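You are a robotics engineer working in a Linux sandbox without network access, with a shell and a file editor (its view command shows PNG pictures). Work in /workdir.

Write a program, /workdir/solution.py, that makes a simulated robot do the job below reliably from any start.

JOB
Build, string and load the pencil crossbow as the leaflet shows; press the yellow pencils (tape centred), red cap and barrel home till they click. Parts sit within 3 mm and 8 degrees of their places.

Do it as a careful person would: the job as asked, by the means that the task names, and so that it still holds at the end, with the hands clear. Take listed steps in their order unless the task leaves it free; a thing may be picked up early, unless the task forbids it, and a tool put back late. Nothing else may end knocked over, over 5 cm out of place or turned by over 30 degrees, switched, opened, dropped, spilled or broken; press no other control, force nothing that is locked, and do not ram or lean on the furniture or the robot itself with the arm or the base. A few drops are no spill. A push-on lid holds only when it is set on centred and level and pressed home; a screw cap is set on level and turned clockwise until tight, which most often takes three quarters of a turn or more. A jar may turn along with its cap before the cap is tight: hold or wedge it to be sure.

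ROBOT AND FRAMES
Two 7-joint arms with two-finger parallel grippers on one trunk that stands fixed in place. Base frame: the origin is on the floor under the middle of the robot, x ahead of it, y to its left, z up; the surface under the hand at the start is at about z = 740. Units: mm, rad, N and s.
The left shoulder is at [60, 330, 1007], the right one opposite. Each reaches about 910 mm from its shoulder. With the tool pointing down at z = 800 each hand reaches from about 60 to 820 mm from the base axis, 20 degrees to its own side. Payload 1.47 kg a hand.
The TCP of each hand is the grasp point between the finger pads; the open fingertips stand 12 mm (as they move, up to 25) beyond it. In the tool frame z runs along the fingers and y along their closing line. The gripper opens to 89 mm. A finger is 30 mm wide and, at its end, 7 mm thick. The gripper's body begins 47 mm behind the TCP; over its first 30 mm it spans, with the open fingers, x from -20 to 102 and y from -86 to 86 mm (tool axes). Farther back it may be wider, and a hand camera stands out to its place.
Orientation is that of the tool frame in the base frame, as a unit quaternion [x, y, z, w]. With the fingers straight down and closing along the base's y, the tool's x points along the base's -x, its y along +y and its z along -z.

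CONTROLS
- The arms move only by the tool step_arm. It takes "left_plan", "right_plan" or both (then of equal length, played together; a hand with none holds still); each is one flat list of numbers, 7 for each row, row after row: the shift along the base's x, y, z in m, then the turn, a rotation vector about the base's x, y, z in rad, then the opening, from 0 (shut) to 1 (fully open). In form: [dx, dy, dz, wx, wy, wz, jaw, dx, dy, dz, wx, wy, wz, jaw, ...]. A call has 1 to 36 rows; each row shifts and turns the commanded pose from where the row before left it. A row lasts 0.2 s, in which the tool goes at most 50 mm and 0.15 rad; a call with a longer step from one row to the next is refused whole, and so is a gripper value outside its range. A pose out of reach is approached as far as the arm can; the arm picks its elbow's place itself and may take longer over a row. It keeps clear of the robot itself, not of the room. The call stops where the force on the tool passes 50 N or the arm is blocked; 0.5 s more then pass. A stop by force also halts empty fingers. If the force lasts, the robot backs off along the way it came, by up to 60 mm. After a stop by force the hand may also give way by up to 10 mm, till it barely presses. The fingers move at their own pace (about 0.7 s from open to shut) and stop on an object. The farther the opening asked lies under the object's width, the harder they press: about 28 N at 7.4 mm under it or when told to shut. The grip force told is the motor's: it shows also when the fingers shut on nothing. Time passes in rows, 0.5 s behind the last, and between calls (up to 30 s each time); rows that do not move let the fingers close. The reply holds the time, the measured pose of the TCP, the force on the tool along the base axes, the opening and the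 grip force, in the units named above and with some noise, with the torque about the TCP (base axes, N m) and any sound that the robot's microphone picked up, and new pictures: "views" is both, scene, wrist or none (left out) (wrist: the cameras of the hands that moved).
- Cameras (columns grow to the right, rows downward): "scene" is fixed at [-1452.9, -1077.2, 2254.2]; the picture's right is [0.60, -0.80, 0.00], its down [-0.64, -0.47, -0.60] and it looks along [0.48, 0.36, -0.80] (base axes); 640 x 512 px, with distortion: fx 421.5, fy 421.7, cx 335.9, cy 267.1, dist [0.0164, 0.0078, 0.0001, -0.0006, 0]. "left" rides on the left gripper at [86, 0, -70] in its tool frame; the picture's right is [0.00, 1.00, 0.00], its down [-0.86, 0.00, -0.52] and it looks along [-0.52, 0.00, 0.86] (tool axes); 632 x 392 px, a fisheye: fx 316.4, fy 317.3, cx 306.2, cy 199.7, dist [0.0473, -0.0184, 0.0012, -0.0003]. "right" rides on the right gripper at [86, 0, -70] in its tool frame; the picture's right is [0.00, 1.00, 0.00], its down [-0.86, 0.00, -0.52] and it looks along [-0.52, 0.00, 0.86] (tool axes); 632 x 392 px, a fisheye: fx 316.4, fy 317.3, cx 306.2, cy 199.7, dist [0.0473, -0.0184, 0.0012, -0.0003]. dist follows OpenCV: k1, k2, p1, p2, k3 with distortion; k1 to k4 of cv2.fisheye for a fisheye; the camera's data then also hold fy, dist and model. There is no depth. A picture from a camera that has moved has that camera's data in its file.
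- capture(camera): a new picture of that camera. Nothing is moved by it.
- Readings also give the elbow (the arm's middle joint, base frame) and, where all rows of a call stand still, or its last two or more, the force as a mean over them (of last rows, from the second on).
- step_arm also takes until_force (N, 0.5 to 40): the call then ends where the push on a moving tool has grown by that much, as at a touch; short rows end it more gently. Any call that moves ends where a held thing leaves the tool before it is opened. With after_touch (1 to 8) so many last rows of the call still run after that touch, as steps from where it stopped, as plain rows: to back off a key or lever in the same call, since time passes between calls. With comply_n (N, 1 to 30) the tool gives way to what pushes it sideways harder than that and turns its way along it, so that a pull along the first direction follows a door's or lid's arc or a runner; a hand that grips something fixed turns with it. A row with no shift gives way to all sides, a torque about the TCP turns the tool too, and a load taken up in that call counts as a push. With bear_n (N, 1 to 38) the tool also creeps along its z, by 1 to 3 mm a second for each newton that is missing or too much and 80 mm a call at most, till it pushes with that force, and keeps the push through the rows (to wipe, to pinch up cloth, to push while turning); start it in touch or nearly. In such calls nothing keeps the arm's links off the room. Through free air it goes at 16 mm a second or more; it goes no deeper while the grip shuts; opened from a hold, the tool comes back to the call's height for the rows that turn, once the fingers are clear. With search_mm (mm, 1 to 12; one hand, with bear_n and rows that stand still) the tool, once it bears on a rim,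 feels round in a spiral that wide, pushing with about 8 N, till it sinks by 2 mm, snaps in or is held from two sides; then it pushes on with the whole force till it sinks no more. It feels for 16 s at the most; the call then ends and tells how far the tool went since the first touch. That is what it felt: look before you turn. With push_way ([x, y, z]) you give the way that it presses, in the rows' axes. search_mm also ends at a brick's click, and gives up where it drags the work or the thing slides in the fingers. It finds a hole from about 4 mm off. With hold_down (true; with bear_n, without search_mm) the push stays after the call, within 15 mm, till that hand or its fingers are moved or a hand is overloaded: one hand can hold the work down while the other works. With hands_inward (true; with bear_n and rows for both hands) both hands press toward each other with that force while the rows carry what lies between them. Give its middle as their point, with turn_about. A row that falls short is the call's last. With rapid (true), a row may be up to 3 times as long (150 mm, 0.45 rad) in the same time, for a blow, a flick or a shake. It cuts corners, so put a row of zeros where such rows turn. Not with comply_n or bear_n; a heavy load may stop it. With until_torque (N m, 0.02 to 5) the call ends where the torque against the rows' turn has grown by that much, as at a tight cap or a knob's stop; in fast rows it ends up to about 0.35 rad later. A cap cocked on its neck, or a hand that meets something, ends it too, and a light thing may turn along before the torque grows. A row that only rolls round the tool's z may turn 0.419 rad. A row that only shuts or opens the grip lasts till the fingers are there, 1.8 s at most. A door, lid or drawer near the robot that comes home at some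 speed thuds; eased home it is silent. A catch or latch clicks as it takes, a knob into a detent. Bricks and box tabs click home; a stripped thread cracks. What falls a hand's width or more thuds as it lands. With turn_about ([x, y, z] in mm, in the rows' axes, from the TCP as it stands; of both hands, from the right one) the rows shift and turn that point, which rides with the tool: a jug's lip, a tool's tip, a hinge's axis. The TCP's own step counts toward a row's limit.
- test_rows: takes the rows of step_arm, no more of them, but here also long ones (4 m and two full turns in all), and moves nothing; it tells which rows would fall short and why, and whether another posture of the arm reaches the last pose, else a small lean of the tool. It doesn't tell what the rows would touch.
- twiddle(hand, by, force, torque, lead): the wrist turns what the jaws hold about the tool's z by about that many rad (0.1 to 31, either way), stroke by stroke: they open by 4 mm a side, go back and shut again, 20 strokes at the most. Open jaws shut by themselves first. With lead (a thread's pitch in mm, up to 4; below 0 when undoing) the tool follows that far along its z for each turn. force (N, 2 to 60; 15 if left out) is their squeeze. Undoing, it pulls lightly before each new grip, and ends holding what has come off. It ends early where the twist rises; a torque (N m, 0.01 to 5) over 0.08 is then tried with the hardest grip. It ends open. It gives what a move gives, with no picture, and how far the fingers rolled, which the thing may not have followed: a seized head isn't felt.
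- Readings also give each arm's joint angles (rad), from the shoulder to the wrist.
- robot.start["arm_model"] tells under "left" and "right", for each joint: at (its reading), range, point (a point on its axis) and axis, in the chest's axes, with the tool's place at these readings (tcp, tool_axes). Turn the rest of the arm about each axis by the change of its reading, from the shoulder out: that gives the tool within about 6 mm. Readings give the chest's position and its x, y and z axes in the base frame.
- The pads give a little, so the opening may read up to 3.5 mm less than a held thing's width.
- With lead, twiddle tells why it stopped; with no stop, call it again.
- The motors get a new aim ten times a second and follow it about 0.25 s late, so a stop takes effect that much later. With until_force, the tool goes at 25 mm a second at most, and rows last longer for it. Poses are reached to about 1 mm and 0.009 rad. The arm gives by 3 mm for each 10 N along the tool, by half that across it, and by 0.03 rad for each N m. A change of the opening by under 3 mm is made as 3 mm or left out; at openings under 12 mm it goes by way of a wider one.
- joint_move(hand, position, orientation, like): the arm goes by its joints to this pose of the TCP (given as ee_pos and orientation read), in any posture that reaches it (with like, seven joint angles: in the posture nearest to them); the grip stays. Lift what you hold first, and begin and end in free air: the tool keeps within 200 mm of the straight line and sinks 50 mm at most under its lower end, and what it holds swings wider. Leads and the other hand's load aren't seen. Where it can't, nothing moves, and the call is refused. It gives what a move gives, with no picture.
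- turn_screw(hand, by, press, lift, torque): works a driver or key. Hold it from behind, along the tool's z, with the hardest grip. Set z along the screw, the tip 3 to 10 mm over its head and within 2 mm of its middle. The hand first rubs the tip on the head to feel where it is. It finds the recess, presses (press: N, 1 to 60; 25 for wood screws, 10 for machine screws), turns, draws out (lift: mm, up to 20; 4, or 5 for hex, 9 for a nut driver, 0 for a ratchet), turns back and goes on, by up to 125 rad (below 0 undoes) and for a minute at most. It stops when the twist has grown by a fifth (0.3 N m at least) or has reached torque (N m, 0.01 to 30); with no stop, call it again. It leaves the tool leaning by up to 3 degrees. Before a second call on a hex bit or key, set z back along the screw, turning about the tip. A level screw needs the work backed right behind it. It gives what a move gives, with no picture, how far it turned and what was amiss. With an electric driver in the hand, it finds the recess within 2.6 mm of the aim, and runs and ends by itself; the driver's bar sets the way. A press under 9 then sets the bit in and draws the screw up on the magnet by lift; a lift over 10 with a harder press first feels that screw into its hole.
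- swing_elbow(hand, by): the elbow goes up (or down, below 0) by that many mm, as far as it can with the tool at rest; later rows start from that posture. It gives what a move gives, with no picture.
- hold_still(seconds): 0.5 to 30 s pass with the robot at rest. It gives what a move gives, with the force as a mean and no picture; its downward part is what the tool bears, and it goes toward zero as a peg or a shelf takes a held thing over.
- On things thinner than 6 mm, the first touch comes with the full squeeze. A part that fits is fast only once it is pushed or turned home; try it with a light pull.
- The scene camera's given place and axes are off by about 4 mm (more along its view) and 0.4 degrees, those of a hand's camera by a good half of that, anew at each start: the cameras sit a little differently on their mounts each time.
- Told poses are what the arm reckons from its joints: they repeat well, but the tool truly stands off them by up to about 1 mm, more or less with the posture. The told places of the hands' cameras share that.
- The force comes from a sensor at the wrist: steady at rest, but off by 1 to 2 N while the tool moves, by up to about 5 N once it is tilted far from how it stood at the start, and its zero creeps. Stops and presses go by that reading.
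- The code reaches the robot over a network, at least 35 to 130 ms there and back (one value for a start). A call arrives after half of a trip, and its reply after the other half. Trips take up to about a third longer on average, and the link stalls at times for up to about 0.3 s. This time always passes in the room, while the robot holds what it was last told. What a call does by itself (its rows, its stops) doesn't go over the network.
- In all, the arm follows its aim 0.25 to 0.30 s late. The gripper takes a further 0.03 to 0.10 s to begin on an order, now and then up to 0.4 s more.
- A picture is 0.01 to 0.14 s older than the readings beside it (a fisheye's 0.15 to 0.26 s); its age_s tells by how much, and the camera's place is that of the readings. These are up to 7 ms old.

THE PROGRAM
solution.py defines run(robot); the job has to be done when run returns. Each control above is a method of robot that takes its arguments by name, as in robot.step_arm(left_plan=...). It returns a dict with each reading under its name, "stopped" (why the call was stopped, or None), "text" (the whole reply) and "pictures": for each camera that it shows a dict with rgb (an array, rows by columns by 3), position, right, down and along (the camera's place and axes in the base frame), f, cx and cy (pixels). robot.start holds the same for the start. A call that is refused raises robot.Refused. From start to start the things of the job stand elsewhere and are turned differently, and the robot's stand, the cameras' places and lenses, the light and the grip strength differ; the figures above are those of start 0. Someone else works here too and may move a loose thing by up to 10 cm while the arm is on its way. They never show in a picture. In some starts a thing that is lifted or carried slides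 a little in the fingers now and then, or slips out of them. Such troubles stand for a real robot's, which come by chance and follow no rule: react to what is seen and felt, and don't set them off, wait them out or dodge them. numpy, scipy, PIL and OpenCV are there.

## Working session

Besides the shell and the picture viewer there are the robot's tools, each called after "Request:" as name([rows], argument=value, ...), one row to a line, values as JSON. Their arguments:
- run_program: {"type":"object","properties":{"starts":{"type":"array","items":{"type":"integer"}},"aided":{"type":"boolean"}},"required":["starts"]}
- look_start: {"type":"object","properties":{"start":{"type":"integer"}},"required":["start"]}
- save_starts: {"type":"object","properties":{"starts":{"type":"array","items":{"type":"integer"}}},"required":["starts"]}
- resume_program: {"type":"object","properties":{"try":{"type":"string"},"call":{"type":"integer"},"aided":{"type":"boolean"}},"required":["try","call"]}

Start 0 reads:
clock: 0.0
left_ee_pos: [443.0, 297.7, 1041.1]
left_orientation: [0.0, 1.0, 0.0, 0.0]
left_contact_force: [0.0, 0.0, 0.0]
left_ft_torque: [0.0, 0.0, 0.0]
left_opening: 88.9
left_grip_force: 0.0
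left_joint angles: [1.222, -0.581, -0.89, 2.129, -0.447, 1.421, -2.649]
left_elbow: [53.0, 469.1, 1270.0]
right_ee_pos: [437.7, -150.2, 994.2]
right_orientation: [-0.001, 1.0, 0.0, 0.0]
right_contact_force: [0.0, 0.0, 0.0]
right_ft_torque: [0.0, 0.0, 0.0]
right_opening: 88.9
right_grip_force: 0.1
right_joint angles: [1.457, -0.323, -0.911, 2.155, -0.272, 1.201, -2.47]
right_elbow: [93.9, -397.0, 1295.1]
chest position: [0.2, -0.1, 1006.9]
chest axes: [[1.0, 0.0004, 0.0], [-0.0004, 1.0, 0.0], [0.0, 0.0, 1.0]]
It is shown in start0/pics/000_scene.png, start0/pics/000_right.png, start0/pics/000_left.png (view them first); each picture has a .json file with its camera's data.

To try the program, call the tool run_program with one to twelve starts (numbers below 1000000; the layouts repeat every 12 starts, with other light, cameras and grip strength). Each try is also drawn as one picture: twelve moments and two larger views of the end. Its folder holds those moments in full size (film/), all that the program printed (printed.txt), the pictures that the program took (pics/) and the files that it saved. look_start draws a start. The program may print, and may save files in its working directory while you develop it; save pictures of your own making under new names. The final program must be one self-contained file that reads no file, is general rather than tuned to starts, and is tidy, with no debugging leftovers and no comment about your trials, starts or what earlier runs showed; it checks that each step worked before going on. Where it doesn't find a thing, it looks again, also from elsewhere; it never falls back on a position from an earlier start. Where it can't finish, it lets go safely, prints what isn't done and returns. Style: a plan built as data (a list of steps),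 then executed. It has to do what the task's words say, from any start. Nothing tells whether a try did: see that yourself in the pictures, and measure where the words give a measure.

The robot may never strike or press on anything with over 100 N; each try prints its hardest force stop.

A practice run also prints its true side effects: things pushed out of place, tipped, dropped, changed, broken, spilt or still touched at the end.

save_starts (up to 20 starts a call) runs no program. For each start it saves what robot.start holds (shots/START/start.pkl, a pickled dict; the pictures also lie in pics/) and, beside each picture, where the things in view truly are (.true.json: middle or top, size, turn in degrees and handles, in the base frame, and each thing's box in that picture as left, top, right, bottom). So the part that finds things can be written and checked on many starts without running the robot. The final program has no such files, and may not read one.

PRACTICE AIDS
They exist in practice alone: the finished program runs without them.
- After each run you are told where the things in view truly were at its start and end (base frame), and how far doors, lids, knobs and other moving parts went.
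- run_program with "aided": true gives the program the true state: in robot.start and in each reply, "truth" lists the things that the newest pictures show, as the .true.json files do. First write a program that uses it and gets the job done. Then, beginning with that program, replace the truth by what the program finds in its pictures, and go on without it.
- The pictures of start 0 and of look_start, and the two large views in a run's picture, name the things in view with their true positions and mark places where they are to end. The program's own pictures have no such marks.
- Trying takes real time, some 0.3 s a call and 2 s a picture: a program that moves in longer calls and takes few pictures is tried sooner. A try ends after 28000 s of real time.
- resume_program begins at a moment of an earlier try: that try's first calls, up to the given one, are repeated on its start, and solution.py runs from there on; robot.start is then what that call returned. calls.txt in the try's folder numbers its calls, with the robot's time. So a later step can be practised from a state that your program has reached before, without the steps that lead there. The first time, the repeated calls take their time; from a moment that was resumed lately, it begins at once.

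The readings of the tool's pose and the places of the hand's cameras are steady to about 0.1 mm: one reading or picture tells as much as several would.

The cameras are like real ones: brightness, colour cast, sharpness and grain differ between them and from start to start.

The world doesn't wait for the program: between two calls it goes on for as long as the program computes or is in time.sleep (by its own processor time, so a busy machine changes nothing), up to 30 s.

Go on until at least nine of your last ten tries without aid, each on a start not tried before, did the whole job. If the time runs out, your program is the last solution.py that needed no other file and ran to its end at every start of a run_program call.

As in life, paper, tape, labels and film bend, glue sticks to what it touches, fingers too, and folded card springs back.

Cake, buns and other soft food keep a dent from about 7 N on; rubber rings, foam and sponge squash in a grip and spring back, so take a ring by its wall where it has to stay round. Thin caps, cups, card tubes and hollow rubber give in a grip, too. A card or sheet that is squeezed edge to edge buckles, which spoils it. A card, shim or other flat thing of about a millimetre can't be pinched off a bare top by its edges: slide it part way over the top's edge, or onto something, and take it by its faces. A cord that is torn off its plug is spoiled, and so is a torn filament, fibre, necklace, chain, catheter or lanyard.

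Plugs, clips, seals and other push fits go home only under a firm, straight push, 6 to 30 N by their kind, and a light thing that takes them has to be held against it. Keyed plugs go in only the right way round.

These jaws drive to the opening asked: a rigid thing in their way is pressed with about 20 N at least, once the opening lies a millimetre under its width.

```bash
cd /workdir; ls -laR . | head -50; cat start0/pics/*.json; nproc; free -g; python3 -c "import cv2, scipy, numpy; print(cv2.__version__, scipy.__version__, numpy.__version__)"
```

```text
.:
total 16
drwxr-xr-x  4 agent agent 4096 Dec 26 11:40 .
drwxr-xr-x 22 root  root  4096 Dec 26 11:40 ..
drwxr-xr-x  2 agent agent 4096 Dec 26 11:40 pics
drwxr-xr-x  3 agent agent 4096 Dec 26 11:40 start0

./pics:
total 8
drwxr-xr-x 2 agent agent 4096 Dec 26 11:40 .
drwxr-xr-x 4 agent agent 4096 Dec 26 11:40 ..

./start0:
total 12
drwxr-xr-x 3 agent agent 4096 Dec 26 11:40 .
drwxr-xr-x 4 agent agent 4096 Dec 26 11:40 ..
drwxr-xr-x 2 agent agent 4096 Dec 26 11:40 pics

./start0/pics:
total 1228
drwxr-xr-x 2 agent agent   4096 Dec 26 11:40 .
drwxr-xr-x 3 agent agent   4096 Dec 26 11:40 ..
-rw-r--r-- 1 agent agent    272 Jan  1  1970 000_left.json
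-rw-r--r-- 1 agent agent 385450 Jan  1  1970 000_left.png
-rw-r--r-- 1 agent agent    272 Jan  1  1970 000_right.json
-rw-r--r-- 1 agent agent 333183 Jan  1  1970 000_right.png
-rw-r--r-- 1 agent agent    278 Jan  1  1970 000_scene.json
-rw-r--r-- 1 agent agent 510228 Jan  1  1970 000_scene.png
{"position": [356.9, 297.8, 1110.4], "right": [0.0008, 1.0, -0.0004], "down": [0.8555, -0.0004, 0.5179], "along": [0.5179, -0.0008, -0.8555], "f": 316.4, "cx": 306.2, "cy": 199.7, "fy": 317.3, "dist": [0.0473, -0.0184, 0.0012, -0.0003], "model": "fisheye", "age_s": 0.185}{"position": [351.9, -151.2, 1063.9], "right": [-0.001, 1.0, -0.0008], "down": [0.8559, 0.0013, 0.5172], "along": [0.5172, -0.0002, -0.8559], "f": 316.4, "cx": 306.2, "cy": 199.7, "fy": 317.3, "dist": [0.0473, -0.0184, 0.0012, -0.0003], "model": "fisheye", "age_s": 0.185}{"position": [-1452.9, -1077.2, 2254.2], "right": [0.5952, -0.8036, 0.0], "down": [-0.6409, -0.4747, -0.6033], "along": [0.4848, 0.3591, -0.7975], "f": 421.5, "cx": 335.9, "cy": 267.1, "fy": 421.7, "dist": [0.0164, 0.0078, 0.0001, -0.0006, 0], "model": "radial", "age_s": 0.104}2
               total        used        free      shared  buff/cache   available
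Mem:               3           0           3           0           0           3
Swap:              0           0           0
4.12.0 1.16.1 2.3.5
```

View /workdir/start0/pics/000_scene.png

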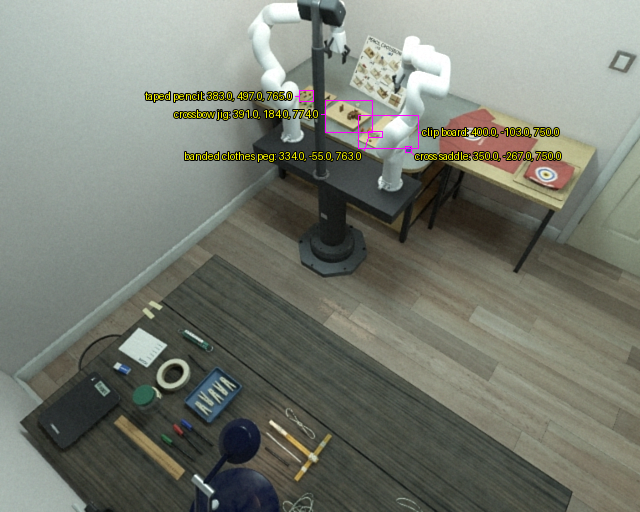

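View /workdir/start0/pics/000_right.png

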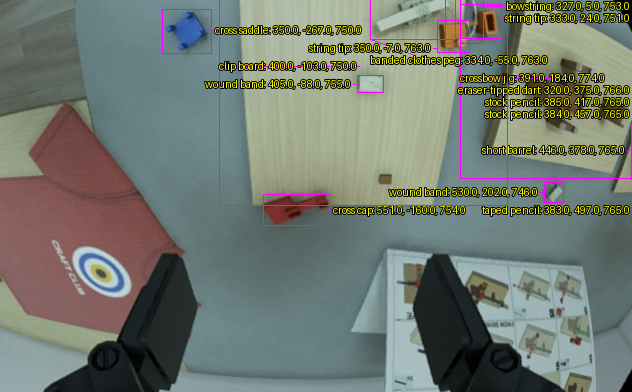

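View /workdir/start0/pics/000_left.png

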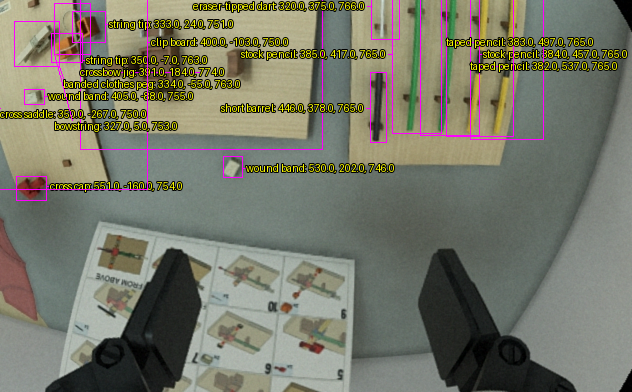

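Request:
save_starts(starts=[0,1,2,3,4,5,6,7,8,9,10,11])

```text
shots/0: start.pkl, pics/000_scene.true.json, pics/000_right.true.json, pics/000_left.true.json
shots/1: start.pkl, pics/000_scene.true.json, pics/000_right.true.json, pics/000_left.true.json
shots/2: start.pkl, pics/000_scene.true.json, pics/000_right.true.json, pics/000_left.true.json
shots/3: start.pkl, pics/000_scene.true.json, pics/000_right.true.json, pics/000_left.true.json
shots/4: start.pkl, pics/000_scene.true.json, pics/000_right.true.json, pics/000_left.true.json
shots/5: start.pkl, pics/000_scene.true.json, pics/000_right.true.json, pics/000_left.true.json
shots/6: start.pkl, pics/000_scene.true.json, pics/000_right.true.json, pics/000_left.true.json
shots/7: start.pkl, pics/000_scene.true.json, pics/000_right.true.json, pics/000_left.true.json
shots/8: start.pkl, pics/000_scene.true.json, pics/000_right.true.json, pics/000_left.true.json
shots/9: start.pkl, pics/000_scene.true.json, pics/000_right.true.json, pics/000_left.true.json
shots/10: start.pkl, pics/000_scene.true.json, pics/000_right.true.json, pics/000_left.true.json
shots/11: start.pkl, pics/000_scene.true.json, pics/000_right.true.json, pics/000_left.true.json
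```

```bash
cd /workdir; cat shots/0/pics/000_right.true.json; echo; cat shots/0/pics/000_left.true.json; echo; cat shots/0/pics/000_scene.true.json; echo; python3 -c "
import pickle
d=pickle.load(open('shots/0/start.pkl','rb'))
for k,v in d.items():
    if k=='pictures':
        for c,p in v.items(): print(c,{a:(b.shape if hasattr(b,'shape') else b) for a,b in p.items()})
    else: print(k,v)
"; ls shots/0/pics
```

```text
{"time_s": 0.0, "things": [{"name": "crossbow jig", "centre": [391.0, 184.0, 774.0], "size": [240.0, 175.0, 68.0], "yaw": -94.0, "tilt": 0, "foot_top_z": [740.0, 808.0], "box": [460, -19, 663, 178]}, {"name": "stock pencil", "centre": [384.0, 457.0, 765.0], "size": [175.0, 8.0, 7.0], "yaw": 2.0, "tilt": 0, "foot_top_z": [761.0, 768.0], "box": [654, 121, 676, 173]}, {"name": "stock pencil", "centre": [385.0, 417.0, 765.0], "size": [175.0, 8.0, 7.0], "yaw": 2.0, "tilt": 0, "foot_top_z": [761.0, 768.0], "box": [640, 91, 676, 173]}, {"name": "cross saddle", "centre": [350.0, -267.0, 750.0], "size": [28.0, 28.0, 20.0], "yaw": -61.0, "tilt": 0, "foot_top_z": [740.0, 760.0], "box": [162, 9, 211, 53]}, {"name": "wound band", "centre": [530.0, 202.0, 746.0], "size": [22.0, 14.0, 12.0], "yaw": -32.0, "tilt": 0, "foot_top_z": [740.0, 752.0], "box": [544, 182, 563, 202]}, {"name": "wound band", "centre": [405.0, -88.0, 755.0], "size": [22.0, 14.0, 12.0], "yaw": -90.0, "tilt": 0, "foot_top_z": [749.0, 761.0], "box": [357, 75, 383, 92]}, {"name": "banded clothes peg", "centre": [334.0, -55.0, 763.0], "size": [72.0, 22.0, 28.0], "yaw": 116.0, "tilt": 0, "foot_top_z": [749.0, 777.0], "box": [370, -12, 455, 39]}, {"name": "string tip", "centre": [333.0, 24.0, 751.0], "size": [23.0, 23.0, 29.0], "yaw": 16.0, "tilt": 90, "foot_top_z": [740.0, 763.0], "box": [460, 4, 501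, 38]}, {"name": "string tip", "centre": [350.0, -7.0, 763.0], "size": [23.0, 23.0, 29.0], "yaw": 101.0, "tilt": 0, "foot_top_z": [749.0, 778.0], "box": [437, 20, 469, 52]}, {"name": "eraser-tipped dart", "centre": [320.0, 375.0, 766.0], "size": [97.0, 12.0, 12.0], "yaw": -178.0, "tilt": 0, "foot_top_z": [760.0, 772.0], "box": [652, 74, 670, 112]}, {"name": "taped pencil", "centre": [382.0, 537.0, 765.0], "size": [8.0, 175.0, 7.0], "yaw": -88.0, "tilt": 0, "foot_top_z": [761.0, 768.0]}, {"name": "taped pencil", "centre": [383.0, 497.0, 765.0], "size": [8.0, 175.0, 7.0], "yaw": -88.0, "tilt": 0, "foot_top_z": [761.0, 768.0], "box": [666, 149, 676, 173]}, {"name": "cross cap", "centre": [551.0, -160.0, 754.0], "size": [72.0, 34.0, 16.0], "yaw": 111.0, "tilt": 20, "foot_top_z": [740.0, 767.0], "box": [263, 194, 329, 225]}, {"name": "short barrel", "centre": [446.0, 378.0, 765.0], "size": [80.0, 8.0, 8.0], "yaw": 2.0, "tilt": 14, "foot_top_z": [760.0, 770.0], "box": [631, 123, 658, 179]}, {"name": "clip board", "centre": [400.0, -103.0, 750.0], "size": [220.0, 300.0, 19.0], "yaw": -90.0, "tilt": 0, "foot_top_z": [740.0, 759.0], "box": [219, -74, 507, 205]}, {"name": "bowstring", "centre": [327.0, 5.0, 753.0], "corners": [[305.0, 10.0, 750.0], [307.0, -9.0, 750.0], [352.0, -6.0, 775.0], [344.0, 16.0, 754.0]], "top_z": 775.0, "box": [445, -14, 483, 43]}]}
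{"time_s": 0.0, "things": [{"name": "crossbow jig", "centre": [391.0, 184.0, 774.0], "size": [240.0, 175.0, 68.0], "yaw": -94.0, "tilt": 0, "foot_top_z": [740.0, 808.0], "box": [80, -35, 322, 149]}, {"name": "stock pencil", "centre": [384.0, 457.0, 765.0], "size": [175.0, 8.0, 7.0], "yaw": 2.0, "tilt": 0, "foot_top_z": [761.0, 768.0], "box": [420, -25, 479, 135]}, {"name": "stock pencil", "centre": [385.0, 417.0, 765.0], "size": [175.0, 8.0, 7.0], "yaw": 2.0, "tilt": 0, "foot_top_z": [761.0, 768.0], "box": [392, -27, 441, 133]}, {"name": "cross saddle", "centre": [350.0, -267.0, 750.0], "size": [28.0, 28.0, 20.0], "yaw": -61.0, "tilt": 0, "foot_top_z": [740.0, 760.0], "box": [-45, 64, -19, 98]}, {"name": "wound band", "centre": [530.0, 202.0, 746.0], "size": [22.0, 14.0, 12.0], "yaw": -32.0, "tilt": 0, "foot_top_z": [740.0, 752.0], "box": [223, 156, 242, 177]}, {"name": "wound band", "centre": [405.0, -88.0, 755.0], "size": [22.0, 14.0, 12.0], "yaw": -90.0, "tilt": 0, "foot_top_z": [749.0, 761.0], "box": [24, 89, 44, 104]}, {"name": "banded clothes peg", "centre": [334.0, -55.0, 763.0], "size": [72.0, 22.0, 28.0], "yaw": 116.0, "tilt": 0, "foot_top_z": [749.0, 777.0], "box": [14, 21, 59, 66]}, {"name": "string tip", "centre": [333.0, 24.0, 751.0], "size": [23.0, 23.0, 29.0], "yaw": 16.0, "tilt": 90, "foot_top_z": [740.0, 763.0], "box": [72, 11, 105, 42]}, {"name": "string tip", "centre": [350.0, -7.0, 763.0], "size": [23.0, 23.0, 29.0], "yaw": 101.0, "tilt": 0, "foot_top_z": [749.0, 778.0], "box": [51, 33, 82, 62]}, {"name": "eraser-tipped dart", "centre": [320.0, 375.0, 766.0], "size": [97.0, 12.0, 12.0], "yaw": -178.0, "tilt": 0, "foot_top_z": [760.0, 772.0], "box": [371, -53, 399, 39]}, {"name": "taped pencil", "centre": [382.0, 537.0, 765.0], "size": [8.0, 175.0, 7.0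], "yaw": -88.0, "tilt": 0, "foot_top_z": [761.0, 768.0], "box": [470, -17, 543, 139]}, {"name": "taped pencil", "centre": [383.0, 497.0, 765.0], "size": [8.0, 175.0, 7.0], "yaw": -88.0, "tilt": 0, "foot_top_z": [761.0, 768.0], "box": [446, -21, 513, 136]}, {"name": "cross cap", "centre": [551.0, -160.0, 754.0], "size": [72.0, 34.0, 16.0], "yaw": 111.0, "tilt": 20, "foot_top_z": [740.0, 767.0], "box": [16, 176, 46, 200]}, {"name": "short barrel", "centre": [446.0, 378.0, 765.0], "size": [80.0, 8.0, 8.0], "yaw": 2.0, "tilt": 14, "foot_top_z": [760.0, 770.0], "box": [370, 72, 386, 142]}, {"name": "clip board", "centre": [400.0, -103.0, 750.0], "size": [220.0, 300.0, 19.0], "yaw": -90.0, "tilt": 0, "foot_top_z": [740.0, 759.0], "box": [-55, -53, 147, 189]}, {"name": "bowstring", "centre": [327.0, 5.0, 753.0], "corners": [[305.0, 10.0, 750.0], [307.0, -9.0, 750.0], [352.0, -6.0, 775.0], [344.0, 16.0, 754.0]], "top_z": 775.0, "box": [54, 3, 90, 54]}]}
{"time_s": 0.0, "things": [{"name": "crossbow jig", "centre": [391.0, 184.0, 774.0], "size": [240.0, 175.0, 68.0], "yaw": -94.0, "tilt": 0, "foot_top_z": [740.0, 808.0], "box": [325, 100, 372, 132]}, {"name": "stock pencil", "centre": [384.0, 457.0, 765.0], "size": [175.0, 8.0, 7.0], "yaw": 2.0, "tilt": 0, "foot_top_z": [761.0, 768.0]}, {"name": "stock pencil", "centre": [385.0, 417.0, 765.0], "size": [175.0, 8.0, 7.0], "yaw": 2.0, "tilt": 0, "foot_top_z": [761.0, 768.0]}, {"name": "cross saddle", "centre": [350.0, -267.0, 750.0], "size": [28.0, 28.0, 20.0], "yaw": -61.0, "tilt": 0, "foot_top_z": [740.0, 760.0], "box": [405, 146, 411, 152]}, {"name": "wound band", "centre": [530.0, 202.0, 746.0], "size": [22.0, 14.0, 12.0], "yaw": -32.0, "tilt": 0, "foot_top_z": [740.0, 752.0]}, {"name": "wound band", "centre": [405.0, -88.0, 755.0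], "size": [22.0, 14.0, 12.0], "yaw": -90.0, "tilt": 0, "foot_top_z": [749.0, 761.0]}, {"name": "banded clothes peg", "centre": [334.0, -55.0, 763.0], "size": [72.0, 22.0, 28.0], "yaw": 116.0, "tilt": 0, "foot_top_z": [749.0, 777.0], "box": [368, 131, 382, 137]}, {"name": "string tip", "centre": [333.0, 24.0, 751.0], "size": [23.0, 23.0, 29.0], "yaw": 16.0, "tilt": 90, "foot_top_z": [740.0, 763.0]}, {"name": "string tip", "centre": [350.0, -7.0, 763.0], "size": [23.0, 23.0, 29.0], "yaw": 101.0, "tilt": 0, "foot_top_z": [749.0, 778.0]}, {"name": "eraser-tipped dart", "centre": [320.0, 375.0, 766.0], "size": [97.0, 12.0, 12.0], "yaw": -178.0, "tilt": 0, "foot_top_z": [760.0, 772.0]}, {"name": "taped pencil", "centre": [382.0, 537.0, 765.0], "size": [8.0, 175.0, 7.0], "yaw": -88.0, "tilt": 0, "foot_top_z": [761.0, 768.0]}, {"name": "taped pencil", "centre": [383.0, 497.0, 765.0], "size": [8.0, 175.0, 7.0], "yaw": -88.0, "tilt": 0, "foot_top_z": [761.0, 768.0], "box": [299, 90, 313, 101]}, {"name": "cross cap", "centre": [551.0, -160.0, 754.0], "size": [72.0, 34.0, 16.0], "yaw": 111.0, "tilt": 20, "foot_top_z": [740.0, 767.0]}, {"name": "short barrel", "centre": [446.0, 378.0, 765.0], "size": [80.0, 8.0, 8.0], "yaw": 2.0, "tilt": 14, "foot_top_z": [760.0, 770.0]}, {"name": "clip board", "centre": [400.0, -103.0, 750.0], "size": [220.0, 300.0, 19.0], "yaw": -90.0, "tilt": 0, "foot_top_z": [740.0, 759.0], "box": [358, 115, 418, 148]}, {"name": "bowstring", "centre": [327.0, 5.0, 753.0], "corners": [[305.0, 10.0, 750.0], [307.0, -9.0, 750.0], [352.0, -6.0, 775.0], [344.0, 16.0, 754.0]], "top_z": 775.0}]}
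stopped None
text clock: 0.0
left_ee_pos: [443.0, 297.7, 1041.1]
left_orientation: [0.0, 1.0, 0.0, 0.0]
left_contact_force: [0.0, 0.0, 0.0]
left_ft_torque: [0.0, 0.0, 0.0]
left_opening: 88.9
left_grip_force: 0.0
left_joint angles: [1.222, -0.581, -0.89, 2.129, -0.447, 1.421, -2.649]
left_elbow: [53.0, 469.1, 1270.0]
right_ee_pos: [437.7, -150.2, 994.2]
right_orientation: [-0.001, 1.0, 0.0, 0.0]
right_contact_force: [0.0, 0.0, 0.0]
right_ft_torque: [0.0, 0.0, 0.0]
right_opening: 88.9
right_grip_force: 0.1
right_joint angles: [1.457, -0.323, -0.911, 2.155, -0.272, 1.201, -2.47]
right_elbow: [93.9, -397.0, 1295.1]
chest position: [0.2, -0.1, 1006.9]
chest axes: [[1.0, 0.0004, 0.0], [-0.0004, 1.0, 0.0], [0.0, 0.0, 1.0]]
clock 0.0
left_ee_pos [443.0, 297.7, 1041.1]
left_orientation [0.0, 1.0, 0.0, 0.0]
left_contact_force [0.0, 0.0, 0.0]
left_ft_torque [0.0, 0.0, 0.0]
left_opening 88.9
left_grip_force 0.0
left_joint angles [1.222, -0.581, -0.89, 2.129, -0.447, 1.421, -2.649]
left_elbow [53.0, 469.1, 1270.0]
right_ee_pos [437.7, -150.2, 994.2]
right_orientation [-0.001, 1.0, 0.0, 0.0]
right_contact_force [0.0, 0.0, 0.0]
right_ft_torque [0.0, 0.0, 0.0]
right_opening 88.9
right_grip_force 0.1
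right_joint angles [1.457, -0.323, -0.911, 2.155, -0.272, 1.201, -2.47]
right_elbow [93.9, -397.0, 1295.1]
chest position [0.2, -0.1, 1006.9]
chest axes [[1.0, 0.0004, 0.0], [-0.0004, 1.0, 0.0], [0.0, 0.0, 1.0]]
scene {'position': (3,), 'right': (3,), 'down': (3,), 'along': (3,), 'f': 421.5, 'cx': 335.9, 'cy': 267.1, 'fy': 421.7, 'dist': (5,), 'model': 'radial', 'age_s': 0.104, 'rgb': (512, 640, 3)}
right {'position': (3,), 'right': (3,), 'down': (3,), 'along': (3,), 'f': 316.4, 'cx': 306.2, 'cy': 199.7, 'fy': 317.3, 'dist': (4,), 'model': 'fisheye', 'age_s': 0.185, 'rgb': (392, 632, 3)}
left {'position': (3,), 'right': (3,), 'down': (3,), 'along': (3,), 'f': 316.4, 'cx': 306.2, 'cy': 199.7, 'fy': 317.3, 'dist': (4,), 'model': 'fisheye', 'age_s': 0.185, 'rgb': (392, 632, 3)}
arm_model {'left': {'at': [1.2226, -0.58172, -0.88977, 2.12983, -0.44698, 1.41983, -2.64889], 'range': [[-3.05433, 3.05433], [-2.02458, 2.05949], [-3.05433, 3.05433], [-0.05236, 3.15905], [-3.05433, 3.05433], [-1.65806, 3.10669], [-3.05433, 3.05433]], 'point': [[60.0, 330.0, 0.0], [60.0, 330.0, 0.0], [5.1, 481.3, 244.8], [52.8, 469.3, 263.0], [376.1, 333.4, 280.8], [376.1, 333.4, 280.8], [443.1, 297.4, 183.8]], 'axis': [[0.0, 0.0, -1.0], [0.94, 0.3413, 0.0], [0.1875, -0.5165, -0.8355], [0.3703, 0.825, -0.4269], [-0.8708, 0.4683, 0.1498], [0.4738, 0.8807, 0.0006], [-0.0008, -0.0002, 1.0]], 'slides': [False, False, False, False, False, False, False], 'tcp': [443.3, 297.4, 34.0], 'tool_axes': [[-1.0, 0.0009, -0.0008], [0.0009, 1.0, 0.0002], [0.0008, 0.0002, -1.0]]}, 'right': {'at': [1.457, -0.32376, -0.91159, 2.15583, -0.27314, 1.20166, -2.46999], 'range': [[-3.05433, 3.05433], [-2.02458, 2.05949], [-3.05433, 3.05433], [-0.05236, 3.15905], [-3.05433, 3.05433], [-1.65806, 3.10669], [-3.05433, 3.05433]],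 'point': [[60.0, -330.0, 0.0], [60.0, -330.0, 0.0], [49.4, -422.6, 277.8], [94.1, -397.0, 288.0], [378.1, -197.7, 233.9], [378.1, -197.7, 233.9], [437.6, -150.4, 136.9]], 'axis': [[0.0, 0.0, 1.0], [-0.9935, 0.1135, 0.0], [-0.0361, -0.316, 0.9481], [-0.5235, 0.8141, 0.2514], [0.7296, 0.5807, -0.3611], [-0.6228, 0.7824, -0.0001], [-0.0001, -0.0003, -1.0]], 'slides': [False, False, False, False, False, False, False], 'tcp': [437.5, -150.4, -12.9], 'tool_axes': [[-1.0, -0.0007, 0.0001], [-0.0007, 1.0, -0.0003], [-0.0001, -0.0003, -1.0]]}}
000_left.json
000_left.png
000_left.true.json
000_right.json
000_right.png
000_right.true.json
000_scene.json
000_scene.png
000_scene.true.json
```

```bash
cd /workdir; mkdir -p v; python3 -c "
import json,glob
for s in range(12):
    th={}
    for c in ['left','right','scene']:
        for t in json.load(open(f'shots/{s}/pics/000_{c}.true.json'))['things']:
            th[(t['name'],tuple(t['centre']))]=t
    print('==',s)
    for k in sorted(th):
        t=th[k]; print('  ',t['name'],t['centre'],t.get('size'),t.get('yaw'),t.get('tilt'),t.get('foot_top_z'))
import cv2,numpy as np
for g in range(2):
    rows=[]
    for s in range(g*6,g*6+6):
        rows.append(np.hstack([cv2.imread(f'shots/{s}/pics/000_{c}.png')[::-1,::-1] for c in ['left','right']]))
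    cv2.imwrite(f'v/m{g}.png',np.vstack(rows[:3])); cv2.imwrite(f'v/m{g}b.png',np.vstack(rows[3:]))
"
```

```text
== 0
   banded clothes peg [334.0, -55.0, 763.0] [72.0, 22.0, 28.0] 116.0 0 [749.0, 777.0]
   bowstring [327.0, 5.0, 753.0] None None None None
   clip board [400.0, -103.0, 750.0] [220.0, 300.0, 19.0] -90.0 0 [740.0, 759.0]
   cross cap [551.0, -160.0, 754.0] [72.0, 34.0, 16.0] 111.0 20 [740.0, 767.0]
   cross saddle [350.0, -267.0, 750.0] [28.0, 28.0, 20.0] -61.0 0 [740.0, 760.0]
   crossbow jig [391.0, 184.0, 774.0] [240.0, 175.0, 68.0] -94.0 0 [740.0, 808.0]
   eraser-tipped dart [320.0, 375.0, 766.0] [97.0, 12.0, 12.0] -178.0 0 [760.0, 772.0]
   short barrel [446.0, 378.0, 765.0] [80.0, 8.0, 8.0] 2.0 14 [760.0, 770.0]
   stock pencil [384.0, 457.0, 765.0] [175.0, 8.0, 7.0] 2.0 0 [761.0, 768.0]
   stock pencil [385.0, 417.0, 765.0] [175.0, 8.0, 7.0] 2.0 0 [761.0, 768.0]
   string tip [333.0, 24.0, 751.0] [23.0, 23.0, 29.0] 16.0 90 [740.0, 763.0]
   string tip [350.0, -7.0, 763.0] [23.0, 23.0, 29.0] 101.0 0 [749.0, 778.0]
   taped pencil [382.0, 537.0, 765.0] [8.0, 175.0, 7.0] -88.0 0 [761.0, 768.0]
   taped pencil [383.0, 497.0, 765.0] [8.0, 175.0, 7.0] -88.0 0 [761.0, 768.0]
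   wound band [405.0, -88.0, 755.0] [22.0, 14.0, 12.0] -90.0 0 [749.0, 761.0]
   wound band [530.0, 202.0, 746.0] [22.0, 14.0, 12.0] -32.0 0 [740.0, 752.0]
== 1
   banded clothes peg [432.0, -175.0, 763.0] [72.0, 22.0, 28.0] 34.0 0 [749.0, 777.0]
   bowstring [573.0, -111.0, 759.0] None None None None
   clip board [500.0, -203.0, 750.0] [220.0, 300.0, 19.0] -90.0 0 [740.0, 759.0]
   cross cap [374.0, -365.0, 748.0] [72.0, 34.0, 16.0] -178.0 0 [740.0, 756.0]
   cross saddle [354.0, -292.0, 759.0] [28.0, 28.0, 20.0] 41.0 0 [749.0, 769.0]
   crossbow jig [515.0, 84.0, 774.0] [240.0, 175.0, 68.0] -91.0 0 [740.0, 808.0]
   eraser-tipped dart [474.0, 275.0, 766.0] [97.0, 12.0, 12.0] -164.0 0 [760.0, 772.0]
   short barrel [596.0, 308.0, 765.0] [80.0, 8.0, 8.0] 16.0 14 [760.0, 770.0]
   stock pencil [516.0, 369.0, 765.0] [175.0, 8.0, 7.0] 16.0 0 [761.0, 768.0]
   stock pencil [527.0, 331.0, 765.0] [175.0, 8.0, 7.0] 16.0 0 [761.0, 768.0]
   string tip [565.0, -117.0, 764.0] [23.0, 23.0, 29.0] -109.0 4 [749.0, 780.0]
   string tip [591.0, -126.0, 763.0] [23.0, 23.0, 29.0] 82.0 0 [749.0, 778.0]
   taped pencil [495.0, 447.0, 765.0] [8.0, 175.0, 7.0] -74.0 0 [761.0, 768.0]
   taped pencil [506.0, 408.0, 765.0] [8.0, 175.0, 7.0] -74.0 0 [761.0, 768.0]
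   wound band [505.0, -188.0, 755.0] [22.0, 14.0, 12.0] -90.0 0 [749.0, 761.0]
   wound band [644.0, 39.0, 746.0] [22.0, 14.0, 12.0] 162.0 0 [740.0, 752.0]
== 2
   banded clothes peg [505.0, -317.0, 758.0] [72.0, 22.0, 28.0] -27.0 116 [742.0, 775.0]
   clip board [450.0, -253.0, 750.0] [220.0, 300.0, 19.0] -90.0 0 [740.0, 759.0]
   cross cap [339.0, -424.0, 748.0] [72.0, 34.0, 16.0] -28.0 0 [740.0, 756.0]
   cross saddle [613.0, -85.0, 750.0] [28.0, 28.0, 20.0] -12.0 0 [740.0, 760.0]
   crossbow jig [472.0, 41.0, 774.0] [240.0, 175.0, 68.0] -93.0 0 [740.0, 808.0]
   eraser-tipped dart [429.0, 221.0, 766.0] [97.0, 12.0, 12.0] -173.0 0 [760.0, 772.0]
   pencil board [474.0, 308.0, 753.0] [220.0, 300.0, 27.0] -83.0 0 [740.0, 767.0]
   short barrel [554.0, 237.0, 765.0] [80.0, 8.0, 8.0] 7.0 14 [760.0, 770.0]
   stock pencil [484.0, 309.0, 765.0] [175.0, 8.0, 7.0] 7.0 0 [761.0, 768.0]
   stock pencil [489.0, 270.0, 765.0] [175.0, 8.0, 7.0] 7.0 0 [761.0, 768.0]
   string tip [646.0, -377.0, 748.0] [23.0, 23.0, 29.0] 127.0 135 [729.0, 766.0]
   string tip [658.0, -323.0, 750.0] [23.0, 23.0, 29.0] 111.0 124 [732.0, 769.0]
   taped pencil [474.0, 389.0, 765.0] [8.0, 175.0, 7.0] -83.0 0 [761.0, 768.0]
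   taped pencil [479.0, 349.0, 765.0] [8.0, 175.0, 7.0] -83.0 0 [761.0, 768.0]
   wound band [307.0, -100.0, 746.0] [22.0, 14.0, 12.0] -178.0 0 [740.0, 752.0]
   wound band [455.0, -238.0, 755.0] [22.0, 14.0, 12.0] -90.0 0 [749.0, 761.0]
== 3
   banded clothes peg [350.0, -219.0, 763.0] [72.0, 22.0, 28.0] -49.0 0 [749.0, 777.0]
   bowstring [544.0, -155.0, 753.0] None None None None
   clip board [493.0, -142.0, 750.0] [220.0, 300.0, 19.0] -92.0 0 [740.0, 759.0]
   cross cap [577.0, -67.0, 757.0] [72.0, 34.0, 16.0] -91.0 0 [749.0, 765.0]
   cross saddle [690.0, -257.0, 750.0] [28.0, 28.0, 20.0] 95.0 0 [740.0, 760.0]
   crossbow jig [531.0, 130.0, 774.0] [240.0, 175.0, 68.0] -76.0 0 [740.0, 808.0]
   eraser-tipped dart [430.0, 339.0, 766.0] [97.0, 12.0, 12.0] -178.0 0 [760.0, 772.0]
   short barrel [556.0, 342.0, 765.0] [80.0, 8.0, 8.0] 2.0 14 [760.0, 770.0]
   stock pencil [494.0, 421.0, 765.0] [175.0, 8.0, 7.0] 2.0 0 [761.0, 768.0]
   stock pencil [495.0, 381.0, 765.0] [175.0, 8.0, 7.0] 2.0 0 [761.0, 768.0]
   string tip [523.0, -112.0, 763.0] [23.0, 23.0, 29.0] 56.0 0 [749.0, 778.0]
   string tip [587.0, -170.0, 757.0] [23.0, 23.0, 29.0] 18.0 135 [738.0, 775.0]
   taped pencil [491.0, 501.0, 765.0] [8.0, 175.0, 7.0] -88.0 0 [761.0, 768.0]
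   taped pencil [492.0, 461.0, 765.0] [8.0, 175.0, 7.0] -88.0 0 [761.0, 768.0]
   wound band [498.0, -127.0, 755.0] [22.0, 14.0, 12.0] -92.0 0 [749.0, 761.0]
   wound band [610.0, -324.0, 746.0] [22.0, 14.0, 12.0] 137.0 0 [740.0, 752.0]
== 4
   banded clothes peg [336.0, -249.0, 763.0] [72.0, 22.0, 28.0] 1.0 0 [749.0, 777.0]
   bowstring [479.0, -15.0, 743.0] None None None None
   clip board [433.0, -182.0, 750.0] [220.0, 300.0, 19.0] -89.0 0 [740.0, 759.0]
   cross cap [736.0, -222.0, 748.0] [72.0, 34.0, 16.0] 124.0 0 [740.0, 756.0]
   cross saddle [430.0, -296.0, 758.0] [28.0, 28.0, 20.0] -127.0 27 [740.0, 775.0]
   crossbow jig [445.0, 134.0, 774.0] [240.0, 175.0, 68.0] -95.0 0 [740.0, 808.0]
   eraser-tipped dart [374.0, 313.0, 766.0] [97.0, 12.0, 12.0] -177.0 0 [760.0, 772.0]
   short barrel [501.0, 318.0, 765.0] [80.0, 8.0, 8.0] 3.0 14 [760.0, 770.0]
   stock pencil [437.0, 396.0, 765.0] [175.0, 8.0, 7.0] 3.0 0 [761.0, 768.0]
   stock pencil [439.0, 356.0, 765.0] [175.0, 8.0, 7.0] 3.0 0 [761.0, 768.0]
   string tip [406.0, -11.0, 751.0] [23.0, 23.0, 29.0] -111.0 90 [740.0, 763.0]
   string tip [552.0, 13.0, 751.0] [23.0, 23.0, 29.0] -65.0 90 [740.0, 763.0]
   taped pencil [433.0, 476.0, 765.0] [8.0, 175.0, 7.0] -87.0 0 [761.0, 768.0]
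   taped pencil [435.0, 436.0, 765.0] [8.0, 175.0, 7.0] -87.0 0 [761.0, 768.0]
   wound band [307.0, 218.0, 746.0] [22.0, 14.0, 12.0] 77.0 0 [740.0, 752.0]
   wound band [438.0, -167.0, 755.0] [22.0, 14.0, 12.0] -89.0 0 [749.0, 761.0]
== 5
   banded clothes peg [634.0, -353.0, 750.0] [72.0, 22.0, 28.0] -180.0 116 [733.0, 766.0]
   bowstring [589.0, -61.0, 760.0] None None None None
   clip board [575.0, -204.0, 750.0] [220.0, 300.0, 19.0] -94.0 0 [740.0, 759.0]
   cross cap [677.0, -189.0, 757.0] [72.0, 34.0, 16.0] 40.0 0 [749.0, 765.0]
   cross saddle [781.0, -32.0, 750.0] [28.0, 28.0, 20.0] 25.0 0 [740.0, 760.0]
   crossbow jig [622.0, 65.0, 774.0] [240.0, 175.0, 68.0] -89.0 0 [740.0, 808.0]
   eraser-tipped dart [581.0, 270.0, 766.0] [97.0, 12.0, 12.0] -170.0 0 [760.0, 772.0]
   short barrel [706.0, 291.0, 765.0] [80.0, 8.0, 8.0] 10.0 14 [760.0, 770.0]
   stock pencil [633.0, 360.0, 765.0] [175.0, 8.0, 7.0] 10.0 0 [761.0, 768.0]
   stock pencil [640.0, 321.0, 765.0] [175.0, 8.0, 7.0] 10.0 0 [761.0, 768.0]
   string tip [552.0, -74.0, 753.0] [23.0, 23.0, 29.0] -10.0 90 [740.0, 766.0]
   string tip [626.0, -81.0, 751.0] [23.0, 23.0, 29.0] -23.0 90 [740.0, 763.0]
   taped pencil [618.0, 439.0, 765.0] [8.0, 175.0, 7.0] -80.0 0 [761.0, 768.0]
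   taped pencil [626.0, 400.0, 765.0] [8.0, 175.0, 7.0] -80.0 0 [761.0, 768.0]
   wound band [528.0, -211.0, 755.0] [22.0, 14.0, 12.0] -11.0 0 [749.0, 761.0]
   wound band [581.0, -189.0, 755.0] [22.0, 14.0, 12.0] -94.0 0 [749.0, 761.0]
== 6
   banded clothes peg [517.0, -216.0, 763.0] [72.0, 22.0, 28.0] 68.0 0 [749.0, 777.0]
   bowstring [362.0, -162.0, 775.0] None None None None
   clip board [431.0, -193.0, 750.0] [220.0, 300.0, 19.0] -93.0 0 [740.0, 759.0]
   cross cap [677.0, -305.0, 748.0] [72.0, 34.0, 16.0] -110.0 0 [740.0, 756.0]
   cross saddle [431.0, -72.0, 755.0] [28.0, 28.0, 20.0] -92.0 24 [740.0, 769.0]
   crossbow jig [482.0, 93.0, 774.0] [240.0, 175.0, 68.0] -91.0 0 [740.0, 808.0]
   eraser-tipped dart [430.0, 279.0, 766.0] [97.0, 12.0, 12.0] -173.0 0 [760.0, 772.0]
   short barrel [555.0, 294.0, 765.0] [80.0, 8.0, 8.0] 7.0 14 [760.0, 770.0]
   stock pencil [485.0, 366.0, 765.0] [175.0, 8.0, 7.0] 7.0 0 [761.0, 768.0]
   stock pencil [490.0, 327.0, 765.0] [175.0, 8.0, 7.0] 7.0 0 [761.0, 768.0]
   string tip [355.0, -235.0, 763.0] [23.0, 23.0, 29.0] 129.0 0 [749.0, 778.0]
   string tip [369.0, -90.0, 766.0] [23.0, 23.0, 29.0] 132.0 18 [749.0, 783.0]
   taped pencil [475.0, 446.0, 765.0] [8.0, 175.0, 7.0] -83.0 0 [761.0, 768.0]
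   taped pencil [480.0, 406.0, 765.0] [8.0, 175.0, 7.0] -83.0 0 [761.0, 768.0]
   wound band [357.0, 76.0, 746.0] [22.0, 14.0, 12.0] 101.0 0 [740.0, 752.0]
   wound band [436.0, -179.0, 755.0] [22.0, 14.0, 12.0] -93.0 0 [749.0, 761.0]
== 7
   banded clothes peg [364.0, -260.0, 754.0] [72.0, 22.0, 28.0] -32.0 0 [740.0, 768.0]
   clip board [424.0, -91.0, 750.0] [220.0, 300.0, 19.0] -92.0 0 [740.0, 759.0]
   cross cap [607.0, 248.0, 748.0] [72.0, 34.0, 16.0] -153.0 0 [740.0, 756.0]
   cross saddle [506.0, -165.0, 759.0] [28.0, 28.0, 20.0] -63.0 0 [749.0, 769.0]
   crossbow jig [444.0, 185.0, 774.0] [240.0, 175.0, 68.0] -85.0 0 [740.0, 808.0]
   eraser-tipped dart [374.0, 402.0, 766.0] [97.0, 12.0, 12.0] 174.0 0 [760.0, 772.0]
   pencil board [440.0, 475.0, 753.0] [220.0, 300.0, 27.0] -96.0 0 [740.0, 767.0]
   short barrel [500.0, 387.0, 765.0] [80.0, 8.0, 8.0] -6.0 14 [760.0, 770.0]
   stock pencil [445.0, 434.0, 765.0] [175.0, 8.0, 7.0] -6.0 0 [761.0, 768.0]
   stock pencil [449.0, 474.0, 765.0] [175.0, 8.0, 7.0] -6.0 0 [761.0, 768.0]
   string tip [547.0, 51.0, 748.0] [23.0, 23.0, 29.0] -37.0 135 [729.0, 766.0]
   string tip [562.0, 81.0, 752.0] [23.0, 23.0, 29.0] 5.0 90 [740.0, 765.0]
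   taped pencil [454.0, 514.0, 765.0] [8.0, 175.0, 7.0] -96.0 0 [761.0, 768.0]
   taped pencil [459.0, 553.0, 765.0] [8.0, 175.0, 7.0] -96.0 0 [761.0, 768.0]
   wound band [266.0, 1.0, 746.0] [22.0, 14.0, 12.0] -93.0 180 [740.0, 752.0]
   wound band [429.0, -76.0, 755.0] [22.0, 14.0, 12.0] -92.0 0 [749.0, 761.0]
== 8
   banded clothes peg [292.0, -184.0, 763.0] [72.0, 22.0, 28.0] 158.0 0 [749.0, 777.0]
   bowstring [330.0, -254.0, 758.0] None None None None
   clip board [391.0, -261.0, 750.0] [220.0, 300.0, 19.0] -92.0 0 [740.0, 759.0]
   cross cap [504.0, -180.0, 757.0] [72.0, 34.0, 16.0] 164.0 0 [749.0, 765.0]
   cross saddle [403.0, -379.0, 756.0] [28.0, 28.0, 20.0] -106.0 27 [740.0, 773.0]
   crossbow jig [394.0, 36.0, 774.0] [240.0, 175.0, 68.0] -97.0 0 [740.0, 808.0]
   eraser-tipped dart [334.0, 240.0, 766.0] [97.0, 12.0, 12.0] -175.0 0 [760.0, 772.0]
   short barrel [460.0, 250.0, 765.0] [80.0, 8.0, 8.0] 5.0 14 [760.0, 770.0]
   stock pencil [394.0, 326.0, 765.0] [175.0, 8.0, 7.0] 5.0 0 [761.0, 768.0]
   stock pencil [397.0, 286.0, 765.0] [175.0, 8.0, 7.0] 5.0 0 [761.0, 768.0]
   string tip [313.0, -251.0, 765.0] [23.0, 23.0, 29.0] 147.0 6 [749.0, 780.0]
   string tip [340.0, -236.0, 767.0] [23.0, 23.0, 29.0] -149.0 47 [749.0, 785.0]
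   taped pencil [387.0, 405.0, 765.0] [8.0, 175.0, 7.0] -85.0 0 [761.0, 768.0]
   taped pencil [390.0, 366.0, 765.0] [8.0, 175.0, 7.0] -85.0 0 [761.0, 768.0]
   wound band [396.0, -246.0, 755.0] [22.0, 14.0, 12.0] -92.0 0 [749.0, 761.0]
   wound band [553.0, 83.0, 746.0] [22.0, 14.0, 12.0] -82.0 0 [740.0, 752.0]
== 9
   banded clothes peg [304.0, 12.0, 754.0] [72.0, 22.0, 28.0] -125.0 0 [740.0, 768.0]
   clip board [450.0, -153.0, 750.0] [220.0, 300.0, 19.0] -90.0 0 [740.0, 759.0]
   cross cap [574.0, -293.0, 750.0] [72.0, 34.0, 16.0] -56.0 14 [733.0, 767.0]
   cross saddle [646.0, 34.0, 750.0] [28.0, 28.0, 20.0] 79.0 0 [740.0, 760.0]
   crossbow jig [481.0, 129.0, 774.0] [240.0, 175.0, 68.0] -83.0 0 [740.0, 808.0]
   eraser-tipped dart [414.0, 338.0, 766.0] [97.0, 12.0, 12.0] -172.0 0 [760.0, 772.0]
   pencil board [459.0, 425.0, 753.0] [220.0, 300.0, 27.0] -82.0 0 [740.0, 767.0]
   short barrel [539.0, 355.0, 765.0] [80.0, 8.0, 8.0] 8.0 14 [760.0, 770.0]
   stock pencil [468.0, 427.0, 765.0] [175.0, 8.0, 7.0] 8.0 0 [761.0, 768.0]
   stock pencil [474.0, 387.0, 765.0] [175.0, 8.0, 7.0] 8.0 0 [761.0, 768.0]
   string tip [553.0, -239.0, 763.0] [23.0, 23.0, 29.0] 61.0 0 [749.0, 778.0]
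   string tip [651.0, -227.0, 751.0] [23.0, 23.0, 29.0] 15.0 90 [740.0, 763.0]
   taped pencil [457.0, 506.0, 765.0] [8.0, 175.0, 7.0] -82.0 0 [761.0, 768.0]
   taped pencil [463.0, 466.0, 765.0] [8.0, 175.0, 7.0] -82.0 0 [761.0, 768.0]
   wound band [410.0, -318.0, 746.0] [22.0, 14.0, 12.0] -127.0 0 [740.0, 752.0]
   wound band [455.0, -138.0, 755.0] [22.0, 14.0, 12.0] -90.0 0 [749.0, 761.0]
== 10
   banded clothes peg [634.0, -228.0, 754.0] [72.0, 22.0, 28.0] 80.0 0 [740.0, 768.0]
   bowstring [555.0, -105.0, 764.0] None None None None
   clip board [429.0, -144.0, 750.0] [220.0, 300.0, 19.0] -88.0 0 [740.0, 759.0]
   cross cap [309.0, -261.0, 753.0] [72.0, 34.0, 16.0] -157.0 24 [731.0, 775.0]
   cross saddle [290.0, -185.0, 759.0] [28.0, 28.0, 20.0] 113.0 0 [749.0, 769.0]
   crossbow jig [476.0, 135.0, 774.0] [240.0, 175.0, 68.0] -88.0 0 [740.0, 808.0]
   eraser-tipped dart [431.0, 336.0, 766.0] [97.0, 12.0, 12.0] -168.0 0 [760.0, 772.0]
   short barrel [555.0, 362.0, 765.0] [80.0, 8.0, 8.0] 12.0 14 [760.0, 770.0]
   stock pencil [479.0, 429.0, 765.0] [175.0, 8.0, 7.0] 12.0 0 [761.0, 768.0]
   stock pencil [487.0, 390.0, 765.0] [175.0, 8.0, 7.0] 12.0 0 [761.0, 768.0]
   string tip [573.0, -159.0, 763.0] [23.0, 23.0, 29.0] 171.0 0 [749.0, 778.0]
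   string tip [588.0, -70.0, 763.0] [23.0, 23.0, 29.0] -113.0 0 [749.0, 778.0]
   taped pencil [462.0, 507.0, 765.0] [8.0, 175.0, 7.0] -78.0 0 [761.0, 768.0]
   taped pencil [470.0, 468.0, 765.0] [8.0, 175.0, 7.0] -78.0 0 [761.0, 768.0]
   wound band [378.0, -338.0, 746.0] [22.0, 14.0, 12.0] 87.0 0 [740.0, 752.0]
   wound band [434.0, -128.0, 755.0] [22.0, 14.0, 12.0] -88.0 0 [749.0, 761.0]
== 11
   banded clothes peg [336.0, -309.0, 763.0] [72.0, 22.0, 28.0] 174.0 0 [749.0, 777.0]
   bowstring [398.0, -115.0, 760.0] None None None None
   cross cap [653.0, -225.0, 748.0] [72.0, 34.0, 16.0] -166.0 0 [740.0, 756.0]
   cross saddle [565.0, 37.0, 750.0] [28.0, 28.0, 20.0] -160.0 0 [740.0, 760.0]
   crossbow jig [415.0, 72.0, 774.0] [240.0, 175.0, 68.0] -90.0 0 [740.0, 808.0]
   eraser-tipped dart [362.0, 262.0, 766.0] [97.0, 12.0, 12.0] -166.0 0 [760.0, 772.0]
   pencil board [397.0, 353.0, 753.0] [220.0, 300.0, 27.0] -76.0 0 [740.0, 767.0]
   short barrel [485.0, 292.0, 765.0] [80.0, 8.0, 8.0] 14.0 14 [760.0, 770.0]
   stock pencil [406.0, 356.0, 765.0] [175.0, 8.0, 7.0] 14.0 0 [761.0, 768.0]
   stock pencil [416.0, 317.0, 765.0] [175.0, 8.0, 7.0] 14.0 0 [761.0, 768.0]
   string tip [381.0, -163.0, 763.0] [23.0, 23.0, 29.0] 20.0 0 [749.0, 778.0]
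   string tip [395.0, -107.0, 765.0] [23.0, 23.0, 29.0] 132.0 4 [749.0, 780.0]
   taped pencil [387.0, 433.0, 765.0] [8.0, 175.0, 7.0] -76.0 0 [761.0, 768.0]
   taped pencil [396.0, 395.0, 765.0] [8.0, 175.0, 7.0] -76.0 0 [761.0, 768.0]
   wound band [259.0, 42.0, 746.0] [22.0, 14.0, 12.0] 103.0 0 [740.0, 752.0]
   wound band [400.0, -193.0, 755.0] [22.0, 14.0, 12.0] -90.0 0 [749.0, 761.0]
```

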